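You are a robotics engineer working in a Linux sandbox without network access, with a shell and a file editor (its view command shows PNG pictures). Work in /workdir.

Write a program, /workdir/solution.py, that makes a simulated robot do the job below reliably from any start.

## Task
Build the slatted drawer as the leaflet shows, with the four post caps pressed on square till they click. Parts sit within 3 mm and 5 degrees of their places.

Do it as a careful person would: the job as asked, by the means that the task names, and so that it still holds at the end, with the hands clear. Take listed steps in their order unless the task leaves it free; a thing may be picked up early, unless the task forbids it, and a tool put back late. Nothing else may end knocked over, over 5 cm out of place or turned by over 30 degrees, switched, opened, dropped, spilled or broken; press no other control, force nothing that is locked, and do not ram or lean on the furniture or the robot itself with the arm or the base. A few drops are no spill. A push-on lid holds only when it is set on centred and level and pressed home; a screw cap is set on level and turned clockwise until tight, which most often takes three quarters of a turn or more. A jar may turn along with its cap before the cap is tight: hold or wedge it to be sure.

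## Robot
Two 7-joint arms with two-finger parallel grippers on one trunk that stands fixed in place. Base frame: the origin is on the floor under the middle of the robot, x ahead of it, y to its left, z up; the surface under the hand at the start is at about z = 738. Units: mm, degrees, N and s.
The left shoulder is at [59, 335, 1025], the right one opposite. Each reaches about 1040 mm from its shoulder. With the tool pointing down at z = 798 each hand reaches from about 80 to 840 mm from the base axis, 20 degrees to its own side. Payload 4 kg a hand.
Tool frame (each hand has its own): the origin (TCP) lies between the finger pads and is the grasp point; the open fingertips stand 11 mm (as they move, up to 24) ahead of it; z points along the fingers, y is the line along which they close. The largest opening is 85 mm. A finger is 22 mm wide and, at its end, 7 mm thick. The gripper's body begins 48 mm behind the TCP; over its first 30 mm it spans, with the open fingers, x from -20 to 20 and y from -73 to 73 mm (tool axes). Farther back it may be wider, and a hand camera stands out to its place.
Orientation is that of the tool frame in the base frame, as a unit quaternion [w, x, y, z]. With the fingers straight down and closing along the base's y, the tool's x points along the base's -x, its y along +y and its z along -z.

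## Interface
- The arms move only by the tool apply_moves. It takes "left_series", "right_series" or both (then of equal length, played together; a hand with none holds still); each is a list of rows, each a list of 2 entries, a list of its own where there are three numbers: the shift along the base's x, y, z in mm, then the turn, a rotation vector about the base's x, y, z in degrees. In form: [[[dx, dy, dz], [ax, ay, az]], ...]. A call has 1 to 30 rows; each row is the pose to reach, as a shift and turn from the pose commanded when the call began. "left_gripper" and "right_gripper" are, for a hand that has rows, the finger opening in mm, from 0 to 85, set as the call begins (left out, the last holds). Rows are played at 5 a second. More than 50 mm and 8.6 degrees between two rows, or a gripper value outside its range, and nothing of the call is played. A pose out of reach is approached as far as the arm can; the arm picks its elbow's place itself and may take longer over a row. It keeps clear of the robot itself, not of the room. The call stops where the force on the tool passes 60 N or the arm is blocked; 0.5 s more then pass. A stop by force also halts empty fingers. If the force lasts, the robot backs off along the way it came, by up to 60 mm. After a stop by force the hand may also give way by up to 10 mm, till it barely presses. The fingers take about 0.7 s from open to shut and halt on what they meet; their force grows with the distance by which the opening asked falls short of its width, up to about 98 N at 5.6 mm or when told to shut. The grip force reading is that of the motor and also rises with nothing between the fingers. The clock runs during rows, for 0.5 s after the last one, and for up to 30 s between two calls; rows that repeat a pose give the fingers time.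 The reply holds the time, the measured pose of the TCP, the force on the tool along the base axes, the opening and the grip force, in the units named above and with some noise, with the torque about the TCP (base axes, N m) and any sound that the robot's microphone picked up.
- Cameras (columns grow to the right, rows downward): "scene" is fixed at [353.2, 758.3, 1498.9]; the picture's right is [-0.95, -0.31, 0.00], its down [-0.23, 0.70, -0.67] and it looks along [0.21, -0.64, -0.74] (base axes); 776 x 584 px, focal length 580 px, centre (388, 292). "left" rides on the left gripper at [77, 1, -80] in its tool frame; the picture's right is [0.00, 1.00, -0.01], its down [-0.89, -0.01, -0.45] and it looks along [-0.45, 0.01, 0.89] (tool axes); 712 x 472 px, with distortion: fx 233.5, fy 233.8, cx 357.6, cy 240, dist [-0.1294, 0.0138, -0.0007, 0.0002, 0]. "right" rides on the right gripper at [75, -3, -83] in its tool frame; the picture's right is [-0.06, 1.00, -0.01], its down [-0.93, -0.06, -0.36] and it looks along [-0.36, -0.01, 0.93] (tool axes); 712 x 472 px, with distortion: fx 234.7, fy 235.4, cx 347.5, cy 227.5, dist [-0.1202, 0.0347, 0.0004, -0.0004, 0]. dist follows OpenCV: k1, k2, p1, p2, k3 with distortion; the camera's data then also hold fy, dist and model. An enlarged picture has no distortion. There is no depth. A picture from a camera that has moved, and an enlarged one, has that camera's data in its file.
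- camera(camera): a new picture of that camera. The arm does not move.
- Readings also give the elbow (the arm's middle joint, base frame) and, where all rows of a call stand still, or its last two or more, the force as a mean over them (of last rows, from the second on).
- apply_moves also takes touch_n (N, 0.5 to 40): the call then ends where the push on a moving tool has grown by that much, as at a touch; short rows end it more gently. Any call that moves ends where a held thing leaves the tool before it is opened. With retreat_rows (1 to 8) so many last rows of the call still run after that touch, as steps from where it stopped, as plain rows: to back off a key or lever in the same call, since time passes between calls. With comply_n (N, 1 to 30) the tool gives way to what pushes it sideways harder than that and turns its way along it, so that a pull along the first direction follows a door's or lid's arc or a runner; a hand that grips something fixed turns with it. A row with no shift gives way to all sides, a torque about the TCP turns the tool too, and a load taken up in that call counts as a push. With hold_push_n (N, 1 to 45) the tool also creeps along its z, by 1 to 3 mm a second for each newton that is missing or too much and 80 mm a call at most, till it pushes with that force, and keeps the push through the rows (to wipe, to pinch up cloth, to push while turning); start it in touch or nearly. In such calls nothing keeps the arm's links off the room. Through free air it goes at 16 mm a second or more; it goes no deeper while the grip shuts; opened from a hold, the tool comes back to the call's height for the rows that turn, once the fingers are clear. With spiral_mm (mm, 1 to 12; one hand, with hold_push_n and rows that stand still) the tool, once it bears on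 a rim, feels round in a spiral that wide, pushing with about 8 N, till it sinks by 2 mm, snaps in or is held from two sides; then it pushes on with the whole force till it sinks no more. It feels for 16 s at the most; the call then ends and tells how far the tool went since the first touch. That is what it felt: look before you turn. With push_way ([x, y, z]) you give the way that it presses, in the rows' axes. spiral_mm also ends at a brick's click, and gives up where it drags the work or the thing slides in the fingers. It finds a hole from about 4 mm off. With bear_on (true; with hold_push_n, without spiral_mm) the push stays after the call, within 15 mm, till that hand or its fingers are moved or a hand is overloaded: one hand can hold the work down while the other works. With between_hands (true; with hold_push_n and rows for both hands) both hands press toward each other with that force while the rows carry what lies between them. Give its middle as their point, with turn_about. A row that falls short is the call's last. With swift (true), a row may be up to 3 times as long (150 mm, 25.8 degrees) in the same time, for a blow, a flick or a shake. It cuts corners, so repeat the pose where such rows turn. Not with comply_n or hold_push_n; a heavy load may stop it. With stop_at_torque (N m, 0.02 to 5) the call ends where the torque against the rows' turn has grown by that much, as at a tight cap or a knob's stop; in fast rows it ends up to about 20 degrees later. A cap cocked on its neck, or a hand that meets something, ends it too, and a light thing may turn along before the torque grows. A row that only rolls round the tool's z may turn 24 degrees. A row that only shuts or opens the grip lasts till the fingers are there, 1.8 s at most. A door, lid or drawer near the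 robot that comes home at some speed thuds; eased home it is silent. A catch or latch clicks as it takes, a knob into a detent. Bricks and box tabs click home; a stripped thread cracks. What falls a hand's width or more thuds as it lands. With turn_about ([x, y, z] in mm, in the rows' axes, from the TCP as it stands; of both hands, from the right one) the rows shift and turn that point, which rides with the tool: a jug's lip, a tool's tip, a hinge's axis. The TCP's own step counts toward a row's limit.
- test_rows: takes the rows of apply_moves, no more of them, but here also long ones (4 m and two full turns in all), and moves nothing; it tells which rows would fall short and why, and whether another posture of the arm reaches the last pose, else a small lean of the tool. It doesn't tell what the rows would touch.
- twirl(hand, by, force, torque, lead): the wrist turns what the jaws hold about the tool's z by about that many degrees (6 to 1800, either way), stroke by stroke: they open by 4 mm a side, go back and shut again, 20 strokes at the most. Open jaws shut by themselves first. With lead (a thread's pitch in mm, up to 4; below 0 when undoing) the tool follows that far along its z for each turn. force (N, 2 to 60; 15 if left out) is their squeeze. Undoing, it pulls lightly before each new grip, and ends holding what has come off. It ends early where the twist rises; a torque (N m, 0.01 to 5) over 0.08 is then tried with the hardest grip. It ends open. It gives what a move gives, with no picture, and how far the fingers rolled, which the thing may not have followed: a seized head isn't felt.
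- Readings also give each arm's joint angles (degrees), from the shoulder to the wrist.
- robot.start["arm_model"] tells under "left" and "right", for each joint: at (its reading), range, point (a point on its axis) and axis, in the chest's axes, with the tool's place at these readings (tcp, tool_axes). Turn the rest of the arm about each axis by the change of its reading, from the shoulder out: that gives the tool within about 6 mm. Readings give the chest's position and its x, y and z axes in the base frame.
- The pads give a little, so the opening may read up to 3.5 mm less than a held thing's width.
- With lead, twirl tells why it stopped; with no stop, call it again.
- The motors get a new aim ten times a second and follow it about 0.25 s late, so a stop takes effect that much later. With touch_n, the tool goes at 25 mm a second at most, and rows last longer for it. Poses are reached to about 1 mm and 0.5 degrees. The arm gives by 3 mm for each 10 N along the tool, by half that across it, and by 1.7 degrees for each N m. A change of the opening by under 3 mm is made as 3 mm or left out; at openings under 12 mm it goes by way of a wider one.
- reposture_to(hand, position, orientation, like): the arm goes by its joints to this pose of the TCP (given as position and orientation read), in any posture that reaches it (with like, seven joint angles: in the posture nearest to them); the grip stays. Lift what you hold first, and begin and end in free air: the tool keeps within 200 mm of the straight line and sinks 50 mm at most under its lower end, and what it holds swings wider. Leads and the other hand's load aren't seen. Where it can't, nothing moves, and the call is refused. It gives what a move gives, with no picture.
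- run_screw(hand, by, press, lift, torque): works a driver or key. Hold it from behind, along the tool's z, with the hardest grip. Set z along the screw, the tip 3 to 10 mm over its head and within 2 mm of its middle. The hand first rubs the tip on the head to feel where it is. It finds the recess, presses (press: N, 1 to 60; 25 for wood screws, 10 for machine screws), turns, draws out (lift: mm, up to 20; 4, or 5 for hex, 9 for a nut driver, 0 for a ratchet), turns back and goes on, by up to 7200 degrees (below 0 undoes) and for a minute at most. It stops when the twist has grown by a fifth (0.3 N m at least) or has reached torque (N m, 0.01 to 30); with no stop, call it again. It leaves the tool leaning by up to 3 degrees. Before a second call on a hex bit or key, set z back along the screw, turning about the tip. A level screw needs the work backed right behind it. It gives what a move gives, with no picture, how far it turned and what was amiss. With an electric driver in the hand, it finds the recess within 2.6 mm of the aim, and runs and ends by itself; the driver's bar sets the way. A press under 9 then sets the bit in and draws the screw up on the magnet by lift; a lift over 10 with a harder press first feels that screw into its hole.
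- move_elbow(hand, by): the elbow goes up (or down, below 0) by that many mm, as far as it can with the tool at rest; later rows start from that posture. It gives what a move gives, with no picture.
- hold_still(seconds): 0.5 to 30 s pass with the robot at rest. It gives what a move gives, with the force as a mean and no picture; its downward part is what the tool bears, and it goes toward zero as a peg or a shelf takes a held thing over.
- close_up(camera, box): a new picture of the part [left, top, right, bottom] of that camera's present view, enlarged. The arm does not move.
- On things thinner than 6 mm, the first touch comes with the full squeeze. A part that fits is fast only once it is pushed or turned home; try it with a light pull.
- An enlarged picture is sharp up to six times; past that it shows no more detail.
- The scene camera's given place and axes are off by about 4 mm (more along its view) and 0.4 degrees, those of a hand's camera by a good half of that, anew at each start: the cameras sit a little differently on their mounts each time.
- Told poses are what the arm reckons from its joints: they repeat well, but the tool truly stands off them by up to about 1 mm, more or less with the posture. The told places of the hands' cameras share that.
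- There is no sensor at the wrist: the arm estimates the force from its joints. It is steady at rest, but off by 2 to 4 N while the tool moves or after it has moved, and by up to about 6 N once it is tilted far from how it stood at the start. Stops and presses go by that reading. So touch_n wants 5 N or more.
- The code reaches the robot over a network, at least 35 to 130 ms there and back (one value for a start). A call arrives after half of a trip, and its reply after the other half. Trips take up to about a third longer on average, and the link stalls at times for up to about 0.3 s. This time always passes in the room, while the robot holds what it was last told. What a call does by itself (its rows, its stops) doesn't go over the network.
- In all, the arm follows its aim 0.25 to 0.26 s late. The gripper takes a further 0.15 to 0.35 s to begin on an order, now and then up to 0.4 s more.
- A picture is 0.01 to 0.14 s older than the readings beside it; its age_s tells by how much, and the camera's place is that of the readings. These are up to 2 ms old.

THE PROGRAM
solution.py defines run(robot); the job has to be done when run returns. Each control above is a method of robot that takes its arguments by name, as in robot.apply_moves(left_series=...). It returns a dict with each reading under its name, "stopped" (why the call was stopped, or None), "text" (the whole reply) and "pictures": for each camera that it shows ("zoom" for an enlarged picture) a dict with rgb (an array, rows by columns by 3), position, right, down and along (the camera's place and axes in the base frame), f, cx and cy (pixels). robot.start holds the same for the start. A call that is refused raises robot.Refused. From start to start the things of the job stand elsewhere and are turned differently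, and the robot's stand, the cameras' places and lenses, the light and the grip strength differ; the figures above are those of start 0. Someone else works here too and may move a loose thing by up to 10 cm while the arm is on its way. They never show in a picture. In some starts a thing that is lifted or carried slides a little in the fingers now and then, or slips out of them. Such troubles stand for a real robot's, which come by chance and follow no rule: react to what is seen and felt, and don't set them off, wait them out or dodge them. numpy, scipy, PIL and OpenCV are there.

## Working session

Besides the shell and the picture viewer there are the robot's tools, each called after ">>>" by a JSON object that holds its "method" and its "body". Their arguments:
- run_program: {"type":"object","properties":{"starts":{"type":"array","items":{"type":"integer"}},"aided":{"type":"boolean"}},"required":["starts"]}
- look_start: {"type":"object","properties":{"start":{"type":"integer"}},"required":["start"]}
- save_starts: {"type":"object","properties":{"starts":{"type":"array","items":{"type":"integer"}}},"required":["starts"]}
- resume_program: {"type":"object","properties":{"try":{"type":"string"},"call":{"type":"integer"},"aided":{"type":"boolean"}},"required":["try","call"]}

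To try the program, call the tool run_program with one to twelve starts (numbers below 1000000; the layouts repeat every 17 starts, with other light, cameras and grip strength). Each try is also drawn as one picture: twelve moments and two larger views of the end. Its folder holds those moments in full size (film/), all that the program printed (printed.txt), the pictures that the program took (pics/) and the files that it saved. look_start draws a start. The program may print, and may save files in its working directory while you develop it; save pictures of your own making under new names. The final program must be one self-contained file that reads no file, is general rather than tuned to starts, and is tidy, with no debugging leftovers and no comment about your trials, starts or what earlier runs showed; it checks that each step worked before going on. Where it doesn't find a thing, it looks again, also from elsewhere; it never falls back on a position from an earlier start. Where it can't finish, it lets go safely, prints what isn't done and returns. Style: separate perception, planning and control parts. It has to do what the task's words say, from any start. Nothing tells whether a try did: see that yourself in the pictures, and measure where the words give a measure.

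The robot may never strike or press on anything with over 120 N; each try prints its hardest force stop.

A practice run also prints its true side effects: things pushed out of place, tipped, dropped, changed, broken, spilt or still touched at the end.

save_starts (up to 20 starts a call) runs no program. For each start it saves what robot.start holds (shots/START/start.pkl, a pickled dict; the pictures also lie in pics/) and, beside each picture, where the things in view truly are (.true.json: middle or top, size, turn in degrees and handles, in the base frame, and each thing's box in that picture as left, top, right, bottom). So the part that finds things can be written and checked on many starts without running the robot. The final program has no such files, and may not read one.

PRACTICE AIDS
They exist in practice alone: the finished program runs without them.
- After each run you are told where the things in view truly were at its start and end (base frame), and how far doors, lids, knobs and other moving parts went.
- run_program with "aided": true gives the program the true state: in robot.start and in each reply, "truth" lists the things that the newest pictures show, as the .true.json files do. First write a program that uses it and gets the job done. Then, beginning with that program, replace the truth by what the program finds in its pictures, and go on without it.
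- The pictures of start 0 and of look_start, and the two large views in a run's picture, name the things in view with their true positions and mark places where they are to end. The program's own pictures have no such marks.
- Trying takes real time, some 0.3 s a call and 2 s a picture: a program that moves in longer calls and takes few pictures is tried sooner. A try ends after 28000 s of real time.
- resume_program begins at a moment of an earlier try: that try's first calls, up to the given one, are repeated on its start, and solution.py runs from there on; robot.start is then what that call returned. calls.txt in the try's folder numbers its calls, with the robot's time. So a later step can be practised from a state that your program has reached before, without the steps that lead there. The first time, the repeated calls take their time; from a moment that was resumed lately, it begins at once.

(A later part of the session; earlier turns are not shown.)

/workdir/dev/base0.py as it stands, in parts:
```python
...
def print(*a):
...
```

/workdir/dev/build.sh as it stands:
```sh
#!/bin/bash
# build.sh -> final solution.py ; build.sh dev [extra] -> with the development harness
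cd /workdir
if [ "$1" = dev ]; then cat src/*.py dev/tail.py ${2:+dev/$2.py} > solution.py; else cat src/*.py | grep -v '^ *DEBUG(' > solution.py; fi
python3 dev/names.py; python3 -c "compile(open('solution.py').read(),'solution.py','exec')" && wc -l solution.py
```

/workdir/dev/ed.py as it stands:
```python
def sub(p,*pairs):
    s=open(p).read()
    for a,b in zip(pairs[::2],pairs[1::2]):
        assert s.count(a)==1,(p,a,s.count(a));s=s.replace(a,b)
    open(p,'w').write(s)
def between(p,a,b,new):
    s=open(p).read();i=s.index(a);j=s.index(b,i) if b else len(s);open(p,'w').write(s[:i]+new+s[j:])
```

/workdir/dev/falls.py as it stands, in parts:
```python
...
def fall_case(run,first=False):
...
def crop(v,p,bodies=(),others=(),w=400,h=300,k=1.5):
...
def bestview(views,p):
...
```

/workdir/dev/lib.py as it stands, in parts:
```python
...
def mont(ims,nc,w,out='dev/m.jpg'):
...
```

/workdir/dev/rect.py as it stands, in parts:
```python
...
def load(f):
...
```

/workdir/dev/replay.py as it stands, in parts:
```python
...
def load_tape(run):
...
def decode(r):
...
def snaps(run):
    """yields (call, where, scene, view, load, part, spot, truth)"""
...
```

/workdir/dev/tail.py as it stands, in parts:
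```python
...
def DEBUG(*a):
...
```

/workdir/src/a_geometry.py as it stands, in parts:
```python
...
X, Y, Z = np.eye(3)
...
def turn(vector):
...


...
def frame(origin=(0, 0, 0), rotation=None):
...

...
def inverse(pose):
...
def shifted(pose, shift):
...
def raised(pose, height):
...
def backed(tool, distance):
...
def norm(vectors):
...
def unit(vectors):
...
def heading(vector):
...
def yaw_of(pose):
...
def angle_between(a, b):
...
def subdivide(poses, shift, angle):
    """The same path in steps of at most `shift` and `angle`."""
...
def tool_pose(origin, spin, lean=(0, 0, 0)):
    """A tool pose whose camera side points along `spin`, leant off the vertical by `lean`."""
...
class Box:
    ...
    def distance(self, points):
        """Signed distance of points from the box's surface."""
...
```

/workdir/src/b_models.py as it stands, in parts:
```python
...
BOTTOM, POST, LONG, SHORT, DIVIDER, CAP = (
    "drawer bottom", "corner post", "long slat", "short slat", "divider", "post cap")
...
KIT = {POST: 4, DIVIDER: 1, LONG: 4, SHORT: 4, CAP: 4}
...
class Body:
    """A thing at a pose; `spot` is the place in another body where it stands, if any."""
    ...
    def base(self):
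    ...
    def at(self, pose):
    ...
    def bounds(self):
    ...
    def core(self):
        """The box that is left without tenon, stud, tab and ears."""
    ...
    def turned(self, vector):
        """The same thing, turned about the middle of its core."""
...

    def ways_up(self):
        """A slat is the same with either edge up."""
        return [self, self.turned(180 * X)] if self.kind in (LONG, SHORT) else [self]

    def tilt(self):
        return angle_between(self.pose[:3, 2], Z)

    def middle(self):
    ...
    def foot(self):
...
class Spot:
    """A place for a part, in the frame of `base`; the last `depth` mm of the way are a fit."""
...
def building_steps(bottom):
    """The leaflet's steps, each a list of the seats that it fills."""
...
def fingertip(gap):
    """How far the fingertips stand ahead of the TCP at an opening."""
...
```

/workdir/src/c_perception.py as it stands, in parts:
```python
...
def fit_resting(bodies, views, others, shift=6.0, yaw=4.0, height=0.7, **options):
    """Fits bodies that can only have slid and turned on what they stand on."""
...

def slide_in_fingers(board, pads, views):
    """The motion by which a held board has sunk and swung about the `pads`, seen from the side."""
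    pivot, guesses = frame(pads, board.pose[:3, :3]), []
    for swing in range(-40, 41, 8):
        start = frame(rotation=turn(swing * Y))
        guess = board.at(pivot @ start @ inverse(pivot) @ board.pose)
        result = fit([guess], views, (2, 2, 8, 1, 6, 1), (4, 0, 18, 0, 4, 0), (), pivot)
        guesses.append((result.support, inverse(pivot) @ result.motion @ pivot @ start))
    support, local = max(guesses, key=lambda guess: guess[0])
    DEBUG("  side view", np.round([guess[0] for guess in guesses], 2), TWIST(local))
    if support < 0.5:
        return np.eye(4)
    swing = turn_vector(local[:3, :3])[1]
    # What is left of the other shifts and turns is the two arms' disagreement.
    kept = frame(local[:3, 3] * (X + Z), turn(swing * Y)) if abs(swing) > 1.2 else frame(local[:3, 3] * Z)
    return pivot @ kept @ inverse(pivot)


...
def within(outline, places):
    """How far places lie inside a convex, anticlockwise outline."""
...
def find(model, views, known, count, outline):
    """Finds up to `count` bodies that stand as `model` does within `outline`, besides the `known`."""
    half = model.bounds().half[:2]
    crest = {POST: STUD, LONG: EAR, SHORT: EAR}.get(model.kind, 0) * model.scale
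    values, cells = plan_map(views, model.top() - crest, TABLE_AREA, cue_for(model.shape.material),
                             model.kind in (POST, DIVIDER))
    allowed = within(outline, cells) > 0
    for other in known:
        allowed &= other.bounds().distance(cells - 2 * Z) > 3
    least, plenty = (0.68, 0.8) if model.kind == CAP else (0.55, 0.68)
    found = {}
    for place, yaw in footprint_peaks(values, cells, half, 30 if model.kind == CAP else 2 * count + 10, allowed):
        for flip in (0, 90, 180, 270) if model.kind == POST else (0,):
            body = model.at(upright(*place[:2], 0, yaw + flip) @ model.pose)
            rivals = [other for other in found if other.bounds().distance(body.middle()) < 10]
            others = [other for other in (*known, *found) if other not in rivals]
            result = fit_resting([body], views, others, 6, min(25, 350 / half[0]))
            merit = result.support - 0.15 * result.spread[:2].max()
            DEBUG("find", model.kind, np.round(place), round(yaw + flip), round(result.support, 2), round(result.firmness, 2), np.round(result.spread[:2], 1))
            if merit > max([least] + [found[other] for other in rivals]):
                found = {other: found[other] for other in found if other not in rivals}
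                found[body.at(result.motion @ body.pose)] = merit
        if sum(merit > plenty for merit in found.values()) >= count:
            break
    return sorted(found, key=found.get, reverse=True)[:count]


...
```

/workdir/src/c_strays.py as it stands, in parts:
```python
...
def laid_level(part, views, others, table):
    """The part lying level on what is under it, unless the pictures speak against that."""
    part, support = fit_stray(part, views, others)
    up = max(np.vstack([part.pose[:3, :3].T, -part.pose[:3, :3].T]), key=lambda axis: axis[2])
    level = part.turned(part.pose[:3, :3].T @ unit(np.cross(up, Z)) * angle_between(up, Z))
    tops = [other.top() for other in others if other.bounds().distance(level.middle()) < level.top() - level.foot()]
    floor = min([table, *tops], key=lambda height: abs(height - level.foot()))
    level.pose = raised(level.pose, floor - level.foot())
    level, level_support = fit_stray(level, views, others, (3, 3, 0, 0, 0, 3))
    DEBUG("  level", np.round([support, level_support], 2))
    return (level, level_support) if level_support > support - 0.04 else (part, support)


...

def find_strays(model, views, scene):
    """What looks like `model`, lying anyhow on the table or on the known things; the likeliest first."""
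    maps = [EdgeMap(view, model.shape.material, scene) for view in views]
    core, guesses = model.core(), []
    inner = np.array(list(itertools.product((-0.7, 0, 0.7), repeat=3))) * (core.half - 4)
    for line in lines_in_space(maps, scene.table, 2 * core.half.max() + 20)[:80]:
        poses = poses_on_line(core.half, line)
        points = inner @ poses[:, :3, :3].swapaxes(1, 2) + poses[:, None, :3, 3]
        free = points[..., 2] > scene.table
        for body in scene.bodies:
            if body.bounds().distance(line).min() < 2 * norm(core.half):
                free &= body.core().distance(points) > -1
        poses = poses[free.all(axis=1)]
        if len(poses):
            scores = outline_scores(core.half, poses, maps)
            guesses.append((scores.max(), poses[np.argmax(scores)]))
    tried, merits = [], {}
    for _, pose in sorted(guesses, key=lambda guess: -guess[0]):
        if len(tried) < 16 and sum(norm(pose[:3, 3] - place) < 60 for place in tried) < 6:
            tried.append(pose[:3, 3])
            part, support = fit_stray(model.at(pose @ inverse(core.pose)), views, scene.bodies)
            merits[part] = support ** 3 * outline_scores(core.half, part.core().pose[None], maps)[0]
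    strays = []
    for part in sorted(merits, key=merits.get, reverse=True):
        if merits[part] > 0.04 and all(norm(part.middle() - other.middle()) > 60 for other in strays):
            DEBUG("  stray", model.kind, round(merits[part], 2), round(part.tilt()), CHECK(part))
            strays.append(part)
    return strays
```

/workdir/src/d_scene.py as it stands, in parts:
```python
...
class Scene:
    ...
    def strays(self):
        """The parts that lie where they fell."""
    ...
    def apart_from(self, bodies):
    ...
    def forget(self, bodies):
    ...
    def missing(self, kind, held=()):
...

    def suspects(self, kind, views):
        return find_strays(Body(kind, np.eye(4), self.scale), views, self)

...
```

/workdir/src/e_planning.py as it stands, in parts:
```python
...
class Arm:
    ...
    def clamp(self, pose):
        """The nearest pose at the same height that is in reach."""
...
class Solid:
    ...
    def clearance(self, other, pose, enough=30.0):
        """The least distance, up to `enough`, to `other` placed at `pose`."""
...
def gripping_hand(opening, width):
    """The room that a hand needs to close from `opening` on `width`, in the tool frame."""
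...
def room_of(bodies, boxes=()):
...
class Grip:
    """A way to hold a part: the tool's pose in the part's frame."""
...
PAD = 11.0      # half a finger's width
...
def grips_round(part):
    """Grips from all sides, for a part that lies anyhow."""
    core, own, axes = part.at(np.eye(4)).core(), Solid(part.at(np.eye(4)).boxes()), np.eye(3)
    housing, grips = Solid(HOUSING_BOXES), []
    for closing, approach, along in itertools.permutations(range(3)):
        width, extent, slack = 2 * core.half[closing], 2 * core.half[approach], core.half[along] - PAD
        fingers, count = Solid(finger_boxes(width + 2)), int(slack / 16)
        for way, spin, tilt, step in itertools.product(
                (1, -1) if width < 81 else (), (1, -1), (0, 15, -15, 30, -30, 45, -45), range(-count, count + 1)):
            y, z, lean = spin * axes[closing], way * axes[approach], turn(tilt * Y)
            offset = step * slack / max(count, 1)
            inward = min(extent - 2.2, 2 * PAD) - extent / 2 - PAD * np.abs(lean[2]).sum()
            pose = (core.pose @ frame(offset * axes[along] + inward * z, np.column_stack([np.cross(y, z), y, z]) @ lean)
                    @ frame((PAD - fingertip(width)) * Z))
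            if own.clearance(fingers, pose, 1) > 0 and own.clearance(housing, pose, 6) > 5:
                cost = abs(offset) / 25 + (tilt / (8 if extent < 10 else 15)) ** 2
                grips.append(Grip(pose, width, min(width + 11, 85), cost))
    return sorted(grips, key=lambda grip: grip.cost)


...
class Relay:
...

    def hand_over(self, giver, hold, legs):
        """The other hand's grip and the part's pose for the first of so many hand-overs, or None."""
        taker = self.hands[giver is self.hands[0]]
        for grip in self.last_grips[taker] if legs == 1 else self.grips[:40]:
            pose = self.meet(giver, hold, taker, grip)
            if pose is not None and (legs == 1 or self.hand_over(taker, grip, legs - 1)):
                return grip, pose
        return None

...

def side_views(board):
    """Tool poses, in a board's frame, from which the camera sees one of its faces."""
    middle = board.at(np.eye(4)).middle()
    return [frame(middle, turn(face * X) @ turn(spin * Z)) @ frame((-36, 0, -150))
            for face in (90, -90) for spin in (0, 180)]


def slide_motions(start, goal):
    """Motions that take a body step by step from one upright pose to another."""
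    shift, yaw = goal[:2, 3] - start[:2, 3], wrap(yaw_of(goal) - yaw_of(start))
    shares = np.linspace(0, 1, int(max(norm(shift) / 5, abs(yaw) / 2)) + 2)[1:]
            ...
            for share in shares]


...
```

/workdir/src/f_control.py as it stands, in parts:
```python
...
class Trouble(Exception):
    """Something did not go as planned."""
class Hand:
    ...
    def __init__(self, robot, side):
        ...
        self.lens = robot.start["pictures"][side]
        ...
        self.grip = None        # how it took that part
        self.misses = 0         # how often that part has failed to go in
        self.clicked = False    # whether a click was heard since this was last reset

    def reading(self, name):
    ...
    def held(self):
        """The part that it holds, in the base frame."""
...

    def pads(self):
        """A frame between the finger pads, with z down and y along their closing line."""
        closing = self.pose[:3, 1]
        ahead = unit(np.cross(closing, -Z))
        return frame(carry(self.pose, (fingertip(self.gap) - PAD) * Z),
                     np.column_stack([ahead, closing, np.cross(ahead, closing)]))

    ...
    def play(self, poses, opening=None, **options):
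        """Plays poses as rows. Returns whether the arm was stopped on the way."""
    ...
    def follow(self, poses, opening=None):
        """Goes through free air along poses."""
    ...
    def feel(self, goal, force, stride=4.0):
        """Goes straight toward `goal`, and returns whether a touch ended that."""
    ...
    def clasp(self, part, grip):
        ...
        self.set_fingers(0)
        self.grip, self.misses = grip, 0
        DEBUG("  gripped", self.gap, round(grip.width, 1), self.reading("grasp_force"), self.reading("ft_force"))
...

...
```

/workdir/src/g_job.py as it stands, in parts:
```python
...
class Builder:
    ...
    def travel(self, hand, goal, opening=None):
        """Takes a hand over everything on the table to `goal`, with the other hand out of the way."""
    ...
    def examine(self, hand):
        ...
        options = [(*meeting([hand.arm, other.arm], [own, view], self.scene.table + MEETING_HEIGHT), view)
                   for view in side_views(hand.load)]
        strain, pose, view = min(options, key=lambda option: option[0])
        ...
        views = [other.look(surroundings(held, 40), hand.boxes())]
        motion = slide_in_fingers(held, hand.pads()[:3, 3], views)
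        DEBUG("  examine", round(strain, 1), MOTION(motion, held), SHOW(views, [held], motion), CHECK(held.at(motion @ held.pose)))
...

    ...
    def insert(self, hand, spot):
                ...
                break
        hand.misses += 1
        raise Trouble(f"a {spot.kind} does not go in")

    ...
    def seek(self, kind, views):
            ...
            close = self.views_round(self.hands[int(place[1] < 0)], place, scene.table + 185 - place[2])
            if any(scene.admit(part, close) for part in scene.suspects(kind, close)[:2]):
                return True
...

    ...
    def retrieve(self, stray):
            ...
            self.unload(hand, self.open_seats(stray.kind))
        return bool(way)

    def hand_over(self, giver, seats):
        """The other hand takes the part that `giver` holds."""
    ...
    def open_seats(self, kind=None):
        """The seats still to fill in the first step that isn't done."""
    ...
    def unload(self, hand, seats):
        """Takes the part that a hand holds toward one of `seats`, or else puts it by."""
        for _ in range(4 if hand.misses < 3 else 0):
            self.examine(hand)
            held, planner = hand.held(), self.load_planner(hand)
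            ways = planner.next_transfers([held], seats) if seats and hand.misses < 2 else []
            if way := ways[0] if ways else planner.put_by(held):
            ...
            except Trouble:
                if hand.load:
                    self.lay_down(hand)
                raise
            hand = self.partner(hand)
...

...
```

```bash
cd /workdir && cat > /tmp/t.py <<'E'
exec(open('/workdir/dev/falls.py').read())
T=load_tape('017_start8')
for i in [*range(309,314),*range(363,378),*range(520,528)]:
    n,k,r=T[i]
    if n=='apply_moves' and 'left_series' in k: print(i,r['t'],r['left_position'],r['left_finger_gap'],r['left_grasp_force'],r.get('stopped'),[(t['centre'],t['yaw'],t['tilt']) for t in r.get('truth') or [] if t['name']==DIVIDER])
ims=[]
for run in ('017_start2','017_start9','016_start3','017_start6','017_start16'):
    S,views,lost=fall_case(run)
    for t in lost:
        if t['centre'][2]<900:
            print(run,t['name'],t['centre'],t['tilt']);ims.append(crop(bestview(views,t['centre']),t['centre'],k=1.8))
mont(ims,3,400)
E
OMP_NUM_THREADS=1 python3 /tmp/t.py; grep -E "stray|find corner" runs/017_start6/log.txt | awk '$1>220 && $1<230' | head; grep -E "stray|find long" runs/017_start16/log.txt | awk '$1>385 && $1<392' | head -5
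```

```text
309 629.2 [480.2, 420.9, 813.1] 85.1 0.1 None [([464.0, 358.0, 763.0], 70.0, 90)]
310 632.0 [477.0, 412.2, 778.0] 85.1 0.1 None [([464.0, 358.0, 763.0], 70.0, 90)]
311 634.1 [477.2, 412.3, 778.4] 75.8 30.7 None [([464.0, 358.0, 763.0], 69.0, 90)]
312 635.6 [477.4, 412.9, 798.1] 64.8 0.0 stopped in row 5 (left hand): the held thing left the tool; the commanded pose is now the measured one [([464.0, 359.0, 763.0], 69.0, 90)]
313 637.4 [477.2, 412.9, 797.9] 78.8 0.1 None [([464.0, 359.0, 763.0], 69.0, 90)]
363 726.3 [476.8, 411.9, 775.8] 85.1 0.1 None [([464.0, 359.0, 763.0], 69.0, 90)]
364 728.4 [476.8, 411.9, 776.1] 75.8 30.9 None [([464.0, 359.0, 763.0], 69.0, 90)]
365 730.0 [477.0, 411.5, 794.9] 75.8 30.6 None [([464.0, 359.0, 782.0], 69.0, 90)]
366 735.0 [521.0, -0.1, 1001.7] 75.8 30.6 None [([467.0, -18.0, 994.0], 5.0, 165)]
370 749.1 [600.4, -0.4, 1001.6] 75.8 30.5 None [([639.0, -29.0, 1032.0], 142.0, 78)]
521 1085.8 [513.3, 356.8, 880.2] 21.8 0.1 None [([515.0, 359.0, 791.0], 68.0, 0)]
523 1087.1 [514.7, 359.8, 863.6] 21.8 0.0 None [([515.0, 359.0, 791.0], 68.0, 0)]
524 1089.2 [514.7, 358.8, 836.0] 21.8 0.1 None [([515.0, 359.0, 791.0], 68.0, 0)]
525 1091.0 [515.0, 359.5, 836.2] 8.1 30.7 None [([515.0, 359.0, 791.0], 68.0, 0)]
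526 1093.0 [514.4, 359.1, 870.4] 0.0 24.6 stopped in row 8 (left hand): the held thing left the tool; the commanded pose is now the measured one [([516.0, 360.0, 791.0], 68.0, 0)]
527 1094.5 [514.3, 359.1, 870.4] 14.1 0.1 None [([515.0, 361.0, 791.0], 68.0, 0)]
017_start9 divider [575.0, 446.0, 757.0] 112
016_start3 divider [786.0, 327.0, 751.0] 90
017_start6 corner post [619.0, -186.0, 803.0] 0
017_start16 long slat [504.0, 339.0, 782.0] 59
```

View /workdir/dev/m.jpg

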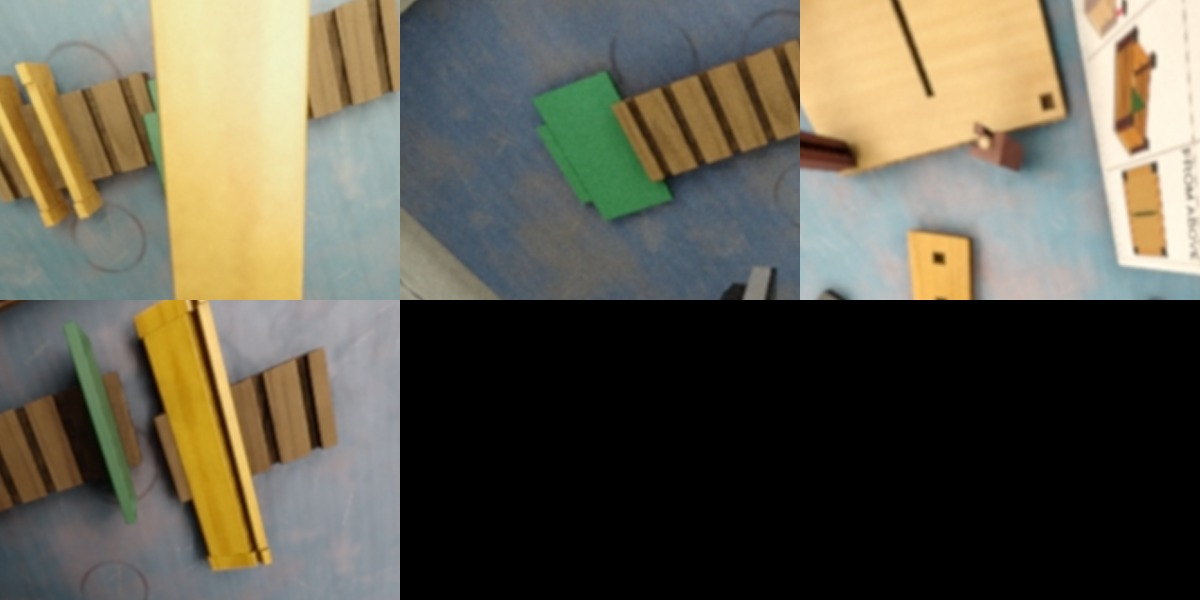

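```bash
cd /workdir && grep -n "" runs/017_start6/log.txt | sed -n '/^[0-9]*:226 /,/^[0-9]*:228.*TROUBLE/p' | head -0; awk '/^194.*TROUBLE/{p=1} p{print} /^228.*TROUBLE/{exit}' runs/017_start6/log.txt | grep -vE "hole|slat|cap|divider|rack" | cut -c1-140; awk '/^355.*TROUBLE/{p=1} p{print} /^389.*TROUBLE/{exit}' runs/017_start16/log.txt | grep -E "long|TROUBLE" | cut -c1-140;  grep -E "find long" runs/017_start16/log.txt | awk '$1>220' | head -4; grep -E "find corner" runs/017_start6/log.txt | awk '$1>66 && $1<125' | cut -c1-100| head -8
```

```text
194  343.2 TROUBLE no corner post can be taken to its place
228  379.9   confirm corner post 0.9 0.88 1.1 0.2 err(0.5 -0.2 0.1, -0.6 tilt 0) 
228  379.9   confirm corner post 0.92 0.9 0.3 0.2 err(0.1 0.1 -0.7, -0.5 tilt 0) 
228  379.9   confirm corner post 0.93 0.93 0.8 0.3 err(0.2 1.1 -0.7, -0.4 tilt 0) 
228  379.9   confirm corner post 0.9 0.9 0.9 0.3 err(-0.3 -0.7 -0.6, -0.4 tilt 0) 
228  379.9 stock 
   drawer bottom err(0.1 0.2 -0.6, -0.4 tilt 0) 
   leaflet at(856 -171 858, -13) 
   corner post err(0.5 -0.2 0.1, -0.6 tilt 0) 
   post holder at(446 -316 758, 58) 
   corner post err(0.1 0.1 -0.7, -0.5 tilt 0) 
   corner post err(0.2 1.1 -0.7, -0.4 tilt 0) 
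   corner post err(-0.3 -0.7 -0.6, -0.4 tilt 0)
228  379.9 TROUBLE no corner post can be taken to its place
355  665.7 TROUBLE no long slat can be taken to its place
389  706.6   track long rack 0.7 0.63 [0.1 0.3 0.2 | -0.1 -0.1 0.2] [0.2 0.2 0.3] 
389  706.6   confirm long slat 0.88 0.84 0.9 0.7 err(-2.3 0.8 0.4, -0.3 tilt 6) 
389  706.6   confirm long slat 0.82 0.79 1.7 2.0 err(0.3 0.6 0.6, -2.0 tilt 6) 
389  706.6   confirm long slat 0.95 0.6 0.9 0.5 err(0.0 0.4 -0.6, 0.1 tilt 0) 
389  706.6   confirm long slat 0.96 0.58 0.6 0.2 err(0.5 0.6 -0.2, 0.1 tilt 0) 
   long rack at(462 342 758, 86) 
   long slat err(-2.3 0.8 0.4, -0.3 tilt 6) 
   long slat err(0.3 0.6 0.6, -2.0 tilt 6) 
   long slat err(0.0 0.4 -0.6, 0.1 tilt 0) 
   long slat err(0.5 0.6 -0.2, 0.1 tilt 0) 
389  706.6 TROUBLE no long slat can be taken to its place
254  477.8 find long slat [476. 340. 799.] 86 0.79 0.77 [0.3 0.2]
254  477.8 find long slat [494. 340. 799.] 86 0.62 0.62 [0.3 0.2]
254  477.8 find long slat [416. 462. 799.] 86 0.46 0.14 [0.9 0.3]
254  477.8 find long slat [ 428. -622.  799.] 176 0.32 0.29 [0.5 0.5]
101  168.9 find corner post [ 446. -346.  855.] 40 0.5 0.47 [0.4 0.3]
101  168.9 find corner post [ 446. -346.  855.] 130 0.54 0.5 [0.3 0.4]
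101  168.9 find corner post [ 446. -346.  855.] 220 0.84 0.84 [0.4 0.3]
101  168.9 find corner post [ 446. -346.  855.] 310 0.9 0.87 [0.3 0.3]
```

```bash
cd /workdir && cat > /tmp/t.py <<'E'
exec(open('/workdir/dev/falls.py').read())
ss=list(snaps('017_start6'))
for s in [s for s in ss if 190<s.i<200][-1:]+ss[-1:]:
    print(s.i,[(np.round(b.middle()),b.base and b.base.kind,b in s.S.built.values()) for b in s.S.bodies if b.kind==POST]);print([t['centre'] for t in s.truth if t['name']==POST])
E
OMP_NUM_THREADS=1 python3 /tmp/t.py; awk '$1>=101 && $1<=194 && $1+0==$1' runs/017_start6/log.txt | grep -E "TRANSFER|TROUBLE|sunk|find corner|stray|admit|confirm corner|thud" | cut -c1-130 | tail -32
```

```text
199 [(array([ 431., -340.,  809.]), 'post holder', False), (array([ 431., -340.,  808.]), 'post holder', False), (array([485.,  15., 805.]), 'drawer bottom', True), (array([ 460., -119.,  806.]), 'drawer bottom', True)]
[[619.0, -186.0, 803.0], [485.0, 13.0, 807.0], [431.0, -340.0, 809.0], [461.0, -119.0, 807.0]]
366 [(array([ 431., -340.,  809.]), 'post holder', False), (array([ 431., -340.,  808.]), 'post holder', False), (array([485.,  14., 806.]), 'drawer bottom', True), (array([ 461., -120.,  806.]), 'drawer bottom', True)]
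[[619.0, -186.0, 803.0], [485.0, 13.0, 807.0], [431.0, -340.0, 809.0], [461.0, -119.0, 807.0]]
101  168.9   confirm corner post 0.88 0.86 0.5 0.3 err(0.6 0.2 -0.6, -0.2 tilt 0) 
101  168.9   confirm corner post 0.83 0.8 0.3 0.3 err(0.2 0.3 -0.6, -0.1 tilt 0) 
101  168.9   confirm corner post 0.89 0.87 1.1 0.3 err(0.3 -0.1 -0.4, -0.8 tilt 0) 
101  168.9 find corner post [ 446. -346.  855.] 40 0.5 0.47 [0.4 0.3]
101  168.9 find corner post [ 446. -346.  855.] 130 0.54 0.5 [0.3 0.4]
101  168.9 find corner post [ 446. -346.  855.] 220 0.84 0.84 [0.4 0.3]
101  168.9 find corner post [ 446. -346.  855.] 310 0.9 0.87 [0.3 0.3]
101  168.9 TRANSFER corner post right tilt 0 cost 0.8 seat [116. -71.   0.]
111  192.3   sunk corner post (0, 0) [1.5, 2.3, 3.2] to 0.7 [0.6 0.2] [0.7, -0.3, -0.6]
114  195.2   confirm corner post 0.97 0.96 1.1 0.2 err(0.2 0.7 -1.2, -0.5 tilt 0) 
114  195.2 TRANSFER corner post right tilt 0 cost 0.8 seat [-116.   71.    0.]
122  211.9    ! apply_moves heard: thud
123  213.8 TROUBLE INDUCED fall of a corner post at 12/22
158  253.0   confirm corner post 0.92 0.91 1.4 0.3 err(0.3 -0.0 0.2, -0.8 tilt 0) 
158  253.0   confirm corner post 0.93 0.92 0.4 0.3 err(-0.0 0.3 -0.7, -0.6 tilt 0) 
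158  253.0   confirm corner post 0.92 0.91 0.8 0.4 err(0.2 0.0 -0.1, -0.4 tilt 0) 
158  253.0 find corner post [ 614. -182.  855.] 40 0.88 0.88 [0.2 0.2]
158  253.0 find corner post [ 614. -182.  855.] 130 0.75 0.7 [0.2 0.2]
158  253.0 find corner post [ 614. -182.  855.] 220 0.68 0.62 [0.2 0.2]
158  253.0 find corner post [ 614. -182.  855.] 310 0.82 0.82 [0.2 0.2]
158  253.0   stray corner post 0.46 90 err(0.1 -0.0 -1.1, -0.2 tilt 90)
158  253.0   stray corner post 0.42 180 err(0.1 0.1 4.6, 90.4 tilt 0)
158  253.0   stray corner post 0.08 99 at(628 247 785, -154)
166  281.0   stray corner post 0.36 90 err(-5.2 1.6 -1.6, -7.7 tilt 90)
166  281.0   stray corner post 0.13 180 err(0.8 -0.3 1.5, -1.2 tilt 0)
166  281.0   admit corner post 0.92 90 err(0.3 -0.0 -1.1, -0.2 tilt 90)
185  324.3 TRANSFER corner post right tilt 0 cost 0.4 seat [116.  71.   0.]
191  340.3   sunk corner post (0, 0) [1.5, 2.3, 3.2] to -0.5 [0.4 0.3] [-0.4, 0.4, -1.2]
194  343.2   confirm corner post 0.96 0.95 1.0 0.2 err(-0.9 0.1 -1.4, -0.4 tilt 0) 
194  343.2 TROUBLE no corner post can be taken to its place
```

```bash
cd /workdir && cat > /tmp/e.py <<'E'
exec(open('/workdir/dev/ed.py').read())
sub('src/c_perception.py','''            rivals = [other for other in found if other.bounds().distance(body.middle()) < 10]
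            others = [other for other in (*known, *found) if other not in rivals]
            result = fit_resting([body], views, others, 6, min(25, 350 / half[0]))
            merit = result.support - 0.15 * result.spread[:2].max()
''','''            others = [other for other in (*known, *found) if not other.coincides(body)]
            result = fit_resting([body], views, others, 6, min(25, 350 / half[0]))
            body, merit = body.at(result.motion @ body.pose), result.support - 0.15 * result.spread[:2].max()
            rivals = [other for other in (*known, *found) if other.coincides(body)]
''','''            if merit > max([least] + [found[other] for other in rivals]):
                found = {other: found[other] for other in found if other not in rivals}
                found[body.at(result.motion @ body.pose)] = merit
''','''            if merit > max([least] + [found.get(other, np.inf) for other in rivals]):
                found = {other: found[other] for other in found if other not in rivals} | {body: merit}
''')
sub('src/b_models.py','''    def tilt(self):''','''    def coincides(self, other):
        """Whether two sightings are of one and the same thing."""
        return self.kind == other.kind and self.core().distance(other.middle()) < 3.5

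    def tilt(self):''')
between('src/c_perception.py','def slide_in_fingers','    for swing in range(-40','''def slide_in_fingers(board, pivot, views):
    """The motion by which a held board has slid, and swung about the y axis of `pivot`."""
    guesses = []
''')
sub('src/f_control.py','''    def pads(self):
        """A frame between the finger pads, with z down and y along their closing line."""
        closing = self.pose[:3, 1]
        ahead = unit(np.cross(closing, -Z))
''','''    def pads(self):
        """A frame between the finger pads, with y along their closing line, square to the held part."""
        closing, axes = self.pose[:3, 1], self.held().pose[:3, :3].T
        ahead = unit(np.cross(closing, max([*axes, *-axes], key=self.pose[:3, 2].dot)))
''')
between('src/e_planning.py','def side_views','def slide_motions','''def side_views(board, pads):
    """Tool poses, in a held board's frame, from which a camera looks along the closing line of the `pads`."""
    middle = inverse(board.pose) @ frame(board.middle(), pads[:3, :3])
    return [middle @ frame(rotation=turn(face * X) @ turn(spin * Z)) @ frame((-36, 0, -150))
            for face in (90, -90) for spin in (0, 180)]


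def plan_drag(scene, hands, part):
    """How shut fingers on its top can drag a fallen part into the open: hand, tool pose and shift."""
    flat = part.levelled()
    flat.pose = raised(flat.pose, scene.table - flat.foot())
    top = part.middle() + (flat.middle()[2] - scene.table) * part.uppermost()
    room, lying, laid = room_of(scene.apart_from([part])), room_of([part]), room_of([flat])
    squeeze, shifts = min(room.clearance(lying, frame(3 * Z)), 3) - 1, []
    for way in turn(np.outer(yaw_of(flat.pose) + np.arange(0, 360, 15), Z)) @ X:
        for shift in np.outer(range(15, 260, 15), way):
            if (room.clearance(lying, frame(shift + 3 * Z)) < squeeze
                    or within(scene.outline, flat.middle() + shift) < min(90, within(scene.outline, flat.middle()))):
                break
            clear = room.clearance(laid, frame(shift), 40)
            awkward = min(norm((top + shift - hand.arm.shoulder)[:2]) for hand in hands) - 450
            if clear > 8:
                shifts.append((norm(shift) / 20 + 200 / clear + (awkward / 110) ** 2, shift))
    for _, shift in sorted(shifts, key=lambda option: option[0]):
        options = []
        for hand, spin, lean in itertools.product(hands, range(0, 360, 30), (0, 15, 30)):
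            out = unit((top - hand.arm.shoulder) * (X + Y))
            pose = backed(tool_pose(top, spin, lean * np.cross(out, Z)), fingertip(0))
            path = [raised(pose, 40), *(shifted(pose, share * shift) for share in np.linspace(0, 1, 6))]
            options.append((lean / 5 + max(map(hand.arm.strain, path)), hand, pose, path))
        for cost, hand, pose, path in sorted(options, key=lambda option: option[0]):
            if np.isfinite(cost) and all(room.clearance(gripping_hand(0, 0), step, 5) > 4 for step in path):
                return hand, pose, shift
    return None


''')
sub('src/b_models.py','''    def ways_up(self):''','''    def uppermost(self):
        """The normal of the face that lies uppermost."""
        return max([*self.pose[:3, :3].T, *-self.pose[:3, :3].T], key=Z.dot)

    def levelled(self):
        up = self.uppermost()
        return self.turned(self.pose[:3, :3].T @ unit(np.cross(up, Z)) * angle_between(up, Z))

    def ways_up(self):''')
sub('src/c_strays.py','''    up = max(np.vstack([part.pose[:3, :3].T, -part.pose[:3, :3].T]), key=lambda axis: axis[2])
    level = part.turned(part.pose[:3, :3].T @ unit(np.cross(up, Z)) * angle_between(up, Z))
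''','''    level = part.levelled()
''','def find_strays(model, views, scene):','def find_strays(model, views, scene, hints):',
'''    core, guesses = model.core(), []
''','''    core, guesses = model.core(), [(1.0, hint.core().pose) for hint in hints]
''','''        if merits[part] > 0.04 and all(norm(part.middle() - other.middle()) > 60 for other in strays):
''','''        if (merits[part] > 0.04 and not any(body.coincides(part) for body in scene.bodies)
                and all(norm(part.middle() - other.middle()) > 60 for other in strays)):
''')
sub('src/d_scene.py','''    def suspects(self, kind, views):
        return find_strays(Body(kind, np.eye(4), self.scale), views, self)''','''    def suspects(self, kind, views, hints=()):
        return find_strays(Body(kind, np.eye(4), self.scale), views, self, hints)''')
sub('src/e_planning.py','''        for way, spin, tilt, step in itertools.product(
                (1, -1) if width < 81 else (), (1, -1), (0, 15, -15, 30, -30, 45, -45), range(-count, count + 1)):
''','''        depths = {min(extent - 2.2, 2 * PAD), np.clip(extent - 2.2, 1.4 * PAD, 2 * PAD)} if width < 81 else ()
        for depth, way, spin, tilt, step in itertools.product(
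                depths, (1, -1), (1, -1), range(-45, 46, 15), range(-count, count + 1)):
''','''            inward = min(extent - 2.2, 2 * PAD) - extent / 2''','''            inward = depth - extent / 2''',
'''(tilt / (8 if extent < 10 else 15)) ** 2''','''(tilt / min(depth, 15)) ** 2 + 15 / depth''')
sub('src/g_job.py','side_views(hand.load)]','side_views(hand.held(), hand.pads())]','hand.pads()[:3, 3], views)','hand.pads(), views)',
'''        hand.misses += 1
        raise''','''        raise''','''            if hand.load:
                self.unload(hand, self.open_seats(hand.load.kind))''','''            if hand.load:
                hand.setbacks += 1
                self.unload(hand, self.open_seats(hand.load.kind))''','hand.misses < 3','hand.setbacks < 3','hand.misses < 2','hand.setbacks < 2',
'scene.suspects(kind, close)[:2]','scene.suspects(kind, close, [suspect])[:2]',
'''        return bool(way)

''','''        elif drag := plan_drag(self.scene, self.hands, stray):
            self.drag(*drag)
            raise Trouble(f"a {stray.kind} lay where the fingers could not close on it")
        return bool(way)

    def drag(self, hand, pose, shift):
        """Sets shut fingers on a part and draws it over the table."""
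        DEBUG("DRAG", hand.side, np.round(pose[:3, 3]), np.round(shift), round(angle_between(pose[:3, 2], -Z)))
        self.travel(hand, raised(pose, 25), 0)
        if hand.feel(raised(pose, -6), 5):
            hand.play(subdivide([hand.aim, shifted(hand.aim, shift)], 5, 2)[1:], hold_push_n=6, push_way=[0, 0, -1])
            DEBUG("  dragged", np.round(hand.pose[:3, 3] - pose[:3, 3]), hand.reading("ft_force"))
            hand.aim = hand.pose
        hand.follow([hand.arm.clamp(raised(hand.aim, 40))])

''')
sub('src/f_control.py','self.misses = 0         # how often that part has failed to go in','self.setbacks = 0       # how many it has had with that part','self.grip, self.misses','self.grip, self.setbacks')
E
python3 /tmp/e.py
cat > dev/x6.py <<'E'

# experiment: goes on from the state that an earlier try had (for resume_program at an apply_moves of a survey)
import glob
_init = Builder.__init__
def _resumed(self, robot):
    now = robot.start
    for f in glob.glob('/workdir/dev/states/*.pkl'):
        t, position, start, s = pickle.load(open(f, 'rb'))
        if norm(np.subtract(position, now['left_position'] + now['right_position'])) < 1.5 and abs(t - now['t']) < 8: break
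    else: raise RuntimeError('no state %s' % now['t'])
    DEBUG('STATE', f); robot.start = start; _init(self, robot); S = self.scene
    S.table, S.scale, S.outline = s['table'], s['scale'], s['outline']; S.bodies = [Body(*b[:3]) for b in s['bodies']]; S.bottom = S.bodies[0]
    self.steps = building_steps(S.bottom)
    for b, t in zip(S.bodies, s['bodies']):
        p = t[3]; b.spot = p and Spot(p[0], None if p[1] is None else S.bodies[p[1]], p[2], p[3])
        if t[4]: S.built[min((q for st in self.steps for q in st if q.kind == b.kind), key=lambda q: norm(q.pose[:3, 3] - b.pose[:3, 3]))] = b
    S.forget([b for i, b in enumerate(S.bodies) if any(o.coincides(b) for o in S.bodies[:i])])
    for h in self.hands:
        h.reply = now; h.aim = h.pose; h.opening = h.gap; c, l, _, gap = s['hands'][h.side]; h.mount.correction = c
        if l: h.load = Body(*l, S.scale); h.grip = Grip(inverse(l[1]), gap, min(85, gap + 12), 0); h.opening = 0
Builder.__init__ = _resumed
class Enough(Exception): pass
_advance = Builder.advance
def advance(self, seats):
    if not self.scene.strays() and not any(self.scene.missing(k) for k in KIT): raise Enough('ALL PARTS ARE BACK')
    _advance(self, seats)
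Builder.advance = advance
E
cat > dev/state.py <<'E'
# state.py RUN AFTER -> saves the state at the first survey after that call; prints the call to resume at
exec(open('/workdir/dev/replay.py').read())
os.makedirs('dev/states',exist_ok=True)
for run,after in zip(sys.argv[1::2],sys.argv[2::2]):
    T=load_tape(run)
    i=next(i for i,(n,k,r) in enumerate(T) if i>int(after) and n=='close_up' and r['snap']['where'][0]=='survey')
    j=max(j for j in range(i) if T[j][0]=='apply_moves');r=T[j][2]
    pickle.dump((r['t'],r['left_position']+r['right_position'],decode(T[0][2]),T[i][2]['snap']),open(f'dev/states/{run}_{j}.pkl','wb'));print(run,j,r['t'])
E
python3 dev/state.py 017_start2 341 016_start3 380 017_start16 355 017_start6 194 017_start11 123 017_start5 125 017_start9 371; grep TROUBLE runs/016_start3/log.txt; dev/build.sh dev x6
```

```text
017_start2 344 694.2
016_start3 380 760.0
017_start16 357 673.2
017_start6 196 348.5
017_start11 126 242.2
017_start5 128 267.7
017_start9 374 760.0
181  356.9 TROUBLE INDUCED fall of a divider at 2/11
276  544.1 TROUBLE INDUCED fall of a short slat at 7/14
370  745.5 TROUBLE no divider can be taken to its place
413  814.6 TROUBLE no divider can be taken to its place
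459  901.4 TROUBLE no divider can be taken to its place
503  979.4 TROUBLE no divider can be taken to its place
2551 solution.py
```

>>> {"method": "resume_program", "body": {"try": "017_start2", "call": 344, "aided": true}}

```text
start 2: the program ran to its end; ended at 968 s after 140 calls; force stops 0; side effects: none; picture: runs/018_start2/film.png
truly, at the start (base frame, mm): drawer bottom middle [443.0, 229.0, 745.0], turned -73.0 degrees; corner post middle [592.0, 51.0, 802.0], turned 178.0 degrees; corner post middle [594.0, -11.0, 802.0], turned 6.0 degrees; corner post middle [597.0, -73.0, 802.0], turned 2.0 degrees; corner post middle [599.0, -135.0, 802.0], turned 92.0 degrees; long slat middle [313.0, 510.0, 772.0], turned 89.0 degrees; long slat middle [350.0, 510.0, 772.0], turned 89.0 degrees; long slat middle [386.0, 509.0, 772.0], turned 89.0 degrees; long slat middle [422.0, 509.0, 772.0], turned 89.0 degrees; short slat middle [542.0, 537.0, 772.0], turned -47.0 degrees; short slat middle [568.0, 562.0, 772.0], turned 134.0 degrees; short slat middle [594.0, 588.0, 772.0], turned 134.0 degrees; short slat middle [621.0, 613.0, 772.0], turned 134.0 degrees; divider middle [647.0, 638.0, 799.0], turned 134.0 degrees; post cap middle [660.0, 174.0, 742.0], turned 105.0 degrees; post cap middle [747.0, -44.0, 742.0], turned -153.0 degrees
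truly, at the end (base frame, mm): drawer bottom middle [445.0, 230.0, 745.0], turned -72.0 degrees; corner post middle [336.0, 325.0, 800.0], turned -73.0 degrees; corner post middle [480.0, 371.0, 800.0], turned -162.0 degrees; corner post middle [554.0, 135.0, 800.0], turned 108.0 degrees; corner post middle [411.0, 90.0, 800.0], turned 17.0 degrees; long slat middle [312.0, 510.0, 772.0], turned 89.0 degrees; long slat middle [349.0, 509.0, 772.0], turned 89.0 degrees; long slat middle [517.0, 253.0, 778.0], turned -72.0 degrees; long slat middle [374.0, 207.0, 778.0], turned -72.0 degrees; short slat middle [483.0, 113.0, 778.0], turned 17.0 degrees; short slat middle [409.0, 348.0, 778.0], turned -162.0 degrees; short slat middle [615.0, 608.0, 772.0], turned 135.0 degrees; short slat middle [641.0, 634.0, 772.0], turned 135.0 degrees; divider middle [589.0, 582.0, 799.0], turned -45.0 degrees; post cap middle [660.0, 174.0, 742.0], turned 105.0 degrees; post cap middle [747.0, -44.0, 742.0], turned -153.0 degrees
tion.py", line 2549, in advance
    if not self.scene.strays() and not any(self.scene.missing(k) for k in KIT): raise Enough('ALL PARTS ARE BACK')
                                                                                ^^^^^^^^^^^^^^^^^^^^^^^^^^^^^^^^^^
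<run_path>.Enough: ALL PARTS ARE BACK
```

>>> {"method": "resume_program", "body": {"try": "017_start16", "call": 357, "aided": true}}

```text
start 16: the program ran to its end; ended at 1330 s after 302 calls; force stops 0; side effects: none; picture: runs/019_start16/film.png
truly, at the start (base frame, mm): drawer bottom middle [526.0, 36.0, 752.0], turned -95.0 degrees; corner post middle [545.0, -175.0, 808.0], turned -14.0 degrees; corner post middle [527.0, -234.0, 808.0], turned -112.0 degrees; corner post middle [510.0, -293.0, 808.0], turned -112.0 degrees; corner post middle [492.0, -352.0, 808.0], turned 160.0 degrees; long slat middle [409.0, 344.0, 779.0], turned 86.0 degrees; long slat middle [445.0, 342.0, 779.0], turned 86.0 degrees; long slat middle [481.0, 340.0, 779.0], turned 86.0 degrees; long slat middle [517.0, 338.0, 779.0], turned 86.0 degrees; short slat middle [570.0, 287.0, 779.0], turned 83.0 degrees; short slat middle [605.0, 283.0, 779.0], turned 83.0 degrees; short slat middle [641.0, 278.0, 779.0], turned 83.0 degrees; short slat middle [677.0, 274.0, 779.0], turned 83.0 degrees; divider middle [712.0, 270.0, 806.0], turned 83.0 degrees; post cap middle [328.0, -95.0, 750.0], turned -98.0 degrees; post cap middle [322.0, 26.0, 750.0], turned 57.0 degrees
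truly, at the end (base frame, mm): drawer bottom middle [527.0, 38.0, 752.0], turned -95.0 degrees; corner post middle [611.0, 153.0, 806.0], turned 175.0 degrees; corner post middle [463.0, 166.0, 806.0], turned -95.0 degrees; corner post middle [442.0, -77.0, 806.0], turned -4.0 degrees; corner post middle [590.0, -90.0, 806.0], turned 85.0 degrees; long slat middle [601.0, 32.0, 785.0], turned 85.0 degrees; long slat middle [452.0, 45.0, 785.0], turned 85.0 degrees; long slat middle [477.0, 357.0, 780.0], turned 93.0 degrees; long slat middle [499.0, 378.0, 782.0], turned 92.0 degrees; short slat middle [517.0, -83.0, 785.0], turned 175.0 degrees; short slat middle [537.0, 160.0, 785.0], turned 175.0 degrees; short slat middle [538.0, 160.0, 833.0], turned 175.0 degrees; short slat middle [516.0, -82.0, 833.0], turned 175.0 degrees; divider middle [569.0, 287.0, 806.0], turned 83.0 degrees; post cap middle [328.0, -95.0, 750.0], turned -98.0 degrees; post cap middle [322.0, 26.0, 750.0], turned 57.0 degrees
Not done: a long slat lay where the fingers could not close on it. Not in place: 1 x divider, 2 x long slat, 4 x post cap
```

```bash
cd /workdir && cat > dev/story.sh <<'E'
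#!/bin/bash
for p in "$@"; do for r in /workdir/runs/$p*; do echo "== ${r##*/}"; grep -E "TROUBLE|!|side view|examine|Error|Enough:|REFUSED|HANDOVER|admit|pick up|close in|DRAG|dragged|TRANSFER" $r/log.txt | grep -vE "heard: (snap|thud)$|reposture_to $" | sed -E 's/side view \[[^]]*\]/side view/; s/; the commanded.*//; s/\] err\([^)]*\) err/] err/' | cut -c1-140 | head -${N:-30}; done; done
E
chmod +x dev/story.sh; dev/story.sh 018 019
```

```text
== 018_start2
 42  757.5   admit divider 0.92 118 err(-0.1 -0.1 -0.7, -0.6 tilt 116)
 42  757.5 DRAG left [517. 501. 786.] [ 93. -98.   0.] 0
 45  778.9   dragged [ 93. -97. -18.] [-2.3, 1.2, 7.3]
 47  781.3 TROUBLE a divider lay where the fingers could not close on it
 91  857.3   admit divider 0.98 90 err(0.2 0.2 0.2, 0.2 tilt 90)
 91  857.3   pick up divider left 5.1 legs 2 width 80 lean 0 4
 95  869.7   close in divider 0.86 [0.8 0.2 0.8 | 0.4 -0.3 0.2] err(0.9 -0.4 0.2, -0.1 tilt 90) 
102  884.5   side view [-0.5 0.1 -0.7 | 0.0 0.1 -0.2]
102  884.5   examine 0.0 [-0.2 0.4 0.5 | 0.0 0.0 0.0]  err(0.7 0.8 0.0, -1.0 tilt 45)
102  884.5 HANDOVER divider left [560.  33. 956.] 90
108  897.7   close in divider 0.97 [0.2 0.1 0.8 | 0.1 -0.8 0.6] err(-0.6 -0.2 -0.3, 0.2 tilt 89) 
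117  915.1   side view [-0.2 0.4 0.2 | -0.1 0.9 -0.1]
117  915.1   examine 0.0 [0.0 0.1 -0.1 | 0.0 0.0 0.0]  err(-0.4 0.0 -0.5, 1.0 tilt 90)
117  915.1 HANDOVER divider right [540.  22. 929.] 90
123  930.1   close in divider 0.95 [0.1 0.5 0.7 | 0.1 -1.2 -0.0] err(-0.5 0.5 0.5, -0.5 tilt 48) 
132  951.9   side view [-1.3 -0.9 0.3 | -0.0 0.5 -0.0]
132  951.9   examine 0.0 [0.0 -0.2 -0.2 | 0.0 0.0 0.0]  err(-0.3 -0.5 0.2, 0.2 tilt 45)
132  951.9 TRANSFER divider left tilt 0 cost 0.4 stopover [ 0. 34. 28.]
<run_path>.Enough: ALL PARTS ARE BACK
== 019_start16
 43  746.2   admit long slat 0.91 57 err(0.1 0.7 0.6, -0.5 tilt 59)
 43  746.2 DRAG left [506. 340. 810.] [ 62. 185.   0.] 0
 47  774.5   dragged [ 62. 183. -43.] [-1.6, -5.4, 7.8]
 49  776.9 TROUBLE a long slat lay where the fingers could not close on it
 93  860.6   admit long slat 0.9 58 err(-0.4 0.0 0.5, -0.1 tilt 59)
 93  860.6 DRAG left [505. 350. 810.] [ 54. 187.   0.] 0
 97  889.8   dragged [ 54. 186. -44.] [-1.4, -3.1, 4.0]
 98  891.2 TROUBLE a long slat lay where the fingers could not close on it
143  970.9   admit long slat 0.91 66 err(-1.0 0.2 0.8, 0.1 tilt 63)
143  970.9 DRAG left [502. 363. 814.] [ 55. 187.   0.] 0
147  998.7   dragged [ 56. 185. -47.] [-0.8, -3.5, 6.0]
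149 1001.0 TROUBLE a long slat lay where the fingers could not close on it
193 1078.0   admit long slat 0.82 55 err(1.1 0.3 2.2, 0.1 tilt 64)
193 1078.0 DRAG left [504. 370. 815.] [ 60. 186.   0.] 0
197 1106.6   dragged [ 62. 184. -48.] [-1.6, -4.4, 6.6]
199 1109.0 TROUBLE a long slat lay where the fingers could not close on it
243 1185.9   admit long slat 0.94 73 err(-0.2 1.0 0.6, -0.3 tilt 73)
243 1185.9 DRAG left [500. 373. 812.] [ 45. 174.   0.] 0
247 1212.8   dragged [ 46. 173. -45.] [-1.1, -4.1, 6.4]
249 1215.2 TROUBLE a long slat lay where the fingers could not close on it
294 1294.8   admit long slat 0.95 75 err(-0.3 0.1 0.3, -0.4 tilt 74)
294 1294.8 DRAG left [500. 375. 811.] [ 45. 174.   0.] 0
298 1321.8   dragged [ 46. 172. -45.] [-1.0, -4.0, 6.3]
300 1324.1 TROUBLE a long slat lay where the fingers could not close on it
```

```bash
cd /workdir && cat > /tmp/e.py <<'E'
exec(open('/workdir/dev/ed.py').read())
between('src/e_planning.py','def plan_drag','def slide_motions','''def ways_into_the_open(scene, arms, part):
    """Pairs of a place for the fingertips and a shift that gives a fallen part room; the best first.

    The fingertips bear on its top or, where that is steep, push on one of its ends.
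    """
    flat, core, up = part.levelled(), part.core(), part.uppermost()
    flat.pose = raised(flat.pose, scene.table - flat.foot())
    middle, end = flat.middle(), core.half.max() * core.pose[:3, np.argmax(core.half)]
    room, lying, laid = room_of(scene.apart_from([part])), room_of([part]), room_of([flat])
    squeeze, margin = min(room.clearance(lying, frame(3 * Z)), 3) - 1, min(within(scene.outline, middle), 90)
    steep, options = angle_between(up, Z) > 28, []
    for way in turn(np.outer(range(0, 360, 180 if steep else 15), Z)) @ unit(end * (X + Y) + 1e-3 * X):
        place = core.pose[:3, 3] + (middle[2] - scene.table) * up
        if steep:
            place = part.middle() - np.sign(end @ way) * end - 2.3 * PAD * way
        for shift in np.outer(range(15, 260, 15), way):
            if room.clearance(lying, frame(shift + 3 * Z)) < squeeze or within(scene.outline, middle + shift) < margin:
                break
            clear = room.clearance(laid, frame(shift), 40)
            awkward = min(norm((middle + shift - arm.shoulder)[:2]) for arm in arms) - 450
            if clear > 2:
                options.append((norm(shift) / 20 + 200 / clear + (awkward / 110) ** 2, place, shift))
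    return [option[1:] for option in sorted(options, key=lambda option: option[0])]


def plan_drag(scene, hands, part):
    """How shut fingers can draw a fallen part into the open: hand, tool pose and shift; or None."""
    room, hull = room_of(scene.apart_from([part])), gripping_hand(0, 0)
    for place, shift in ways_into_the_open(scene, [hand.arm for hand in hands], part):
        options = []
        for hand, spin, lean in itertools.product(hands, range(0, 360, 30), (0, 15, 30)):
            out = unit((place - hand.arm.shoulder) * (X + Y))
            pose = backed(tool_pose(place, heading(shift) + spin, lean * np.cross(out, Z)), fingertip(0))
            path = [raised(pose, 40), *(shifted(pose, share * shift) for share in np.linspace(0, 1, 8))]
            options.append((lean / 5 + max(map(hand.arm.strain, path)), hand, pose, path))
        for cost, hand, pose, path in sorted(options, key=lambda option: option[0]):
            if np.isfinite(cost) and all(room.clearance(hull, step, 5) > 4 for step in path):
                return hand, pose, shift
    return None


''')
between('src/g_job.py','    def drag(self','    def hand_over','''    def drag(self, hand, pose, shift):
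        """Sets shut fingers on a part, or behind it, and takes it along over the table."""
        DEBUG("DRAG", hand.side, np.round(pose[:3, 3]), np.round(shift), round(angle_between(pose[:3, 2], -Z)))
        self.travel(hand, raised(pose, 25), 0)
        on_top = hand.feel(raised(pose, -5), 5)
        manner = dict(hold_push_n=6, push_way=[0, 0, -1]) if on_top else dict(touch_n=7)
        hand.play(subdivide([hand.aim, shifted(hand.aim, shift)], 5, 2)[1:], **manner)
        DEBUG("  dragged", on_top, np.round(hand.pose[:3, 3] - pose[:3, 3]), hand.reading("ft_force"))
        hand.aim = hand.pose
        hand.follow([hand.arm.clamp(raised(hand.aim, 40))])

''')
E
python3 /tmp/e.py; dev/build.sh dev x6
```

```text
2564 solution.py
```

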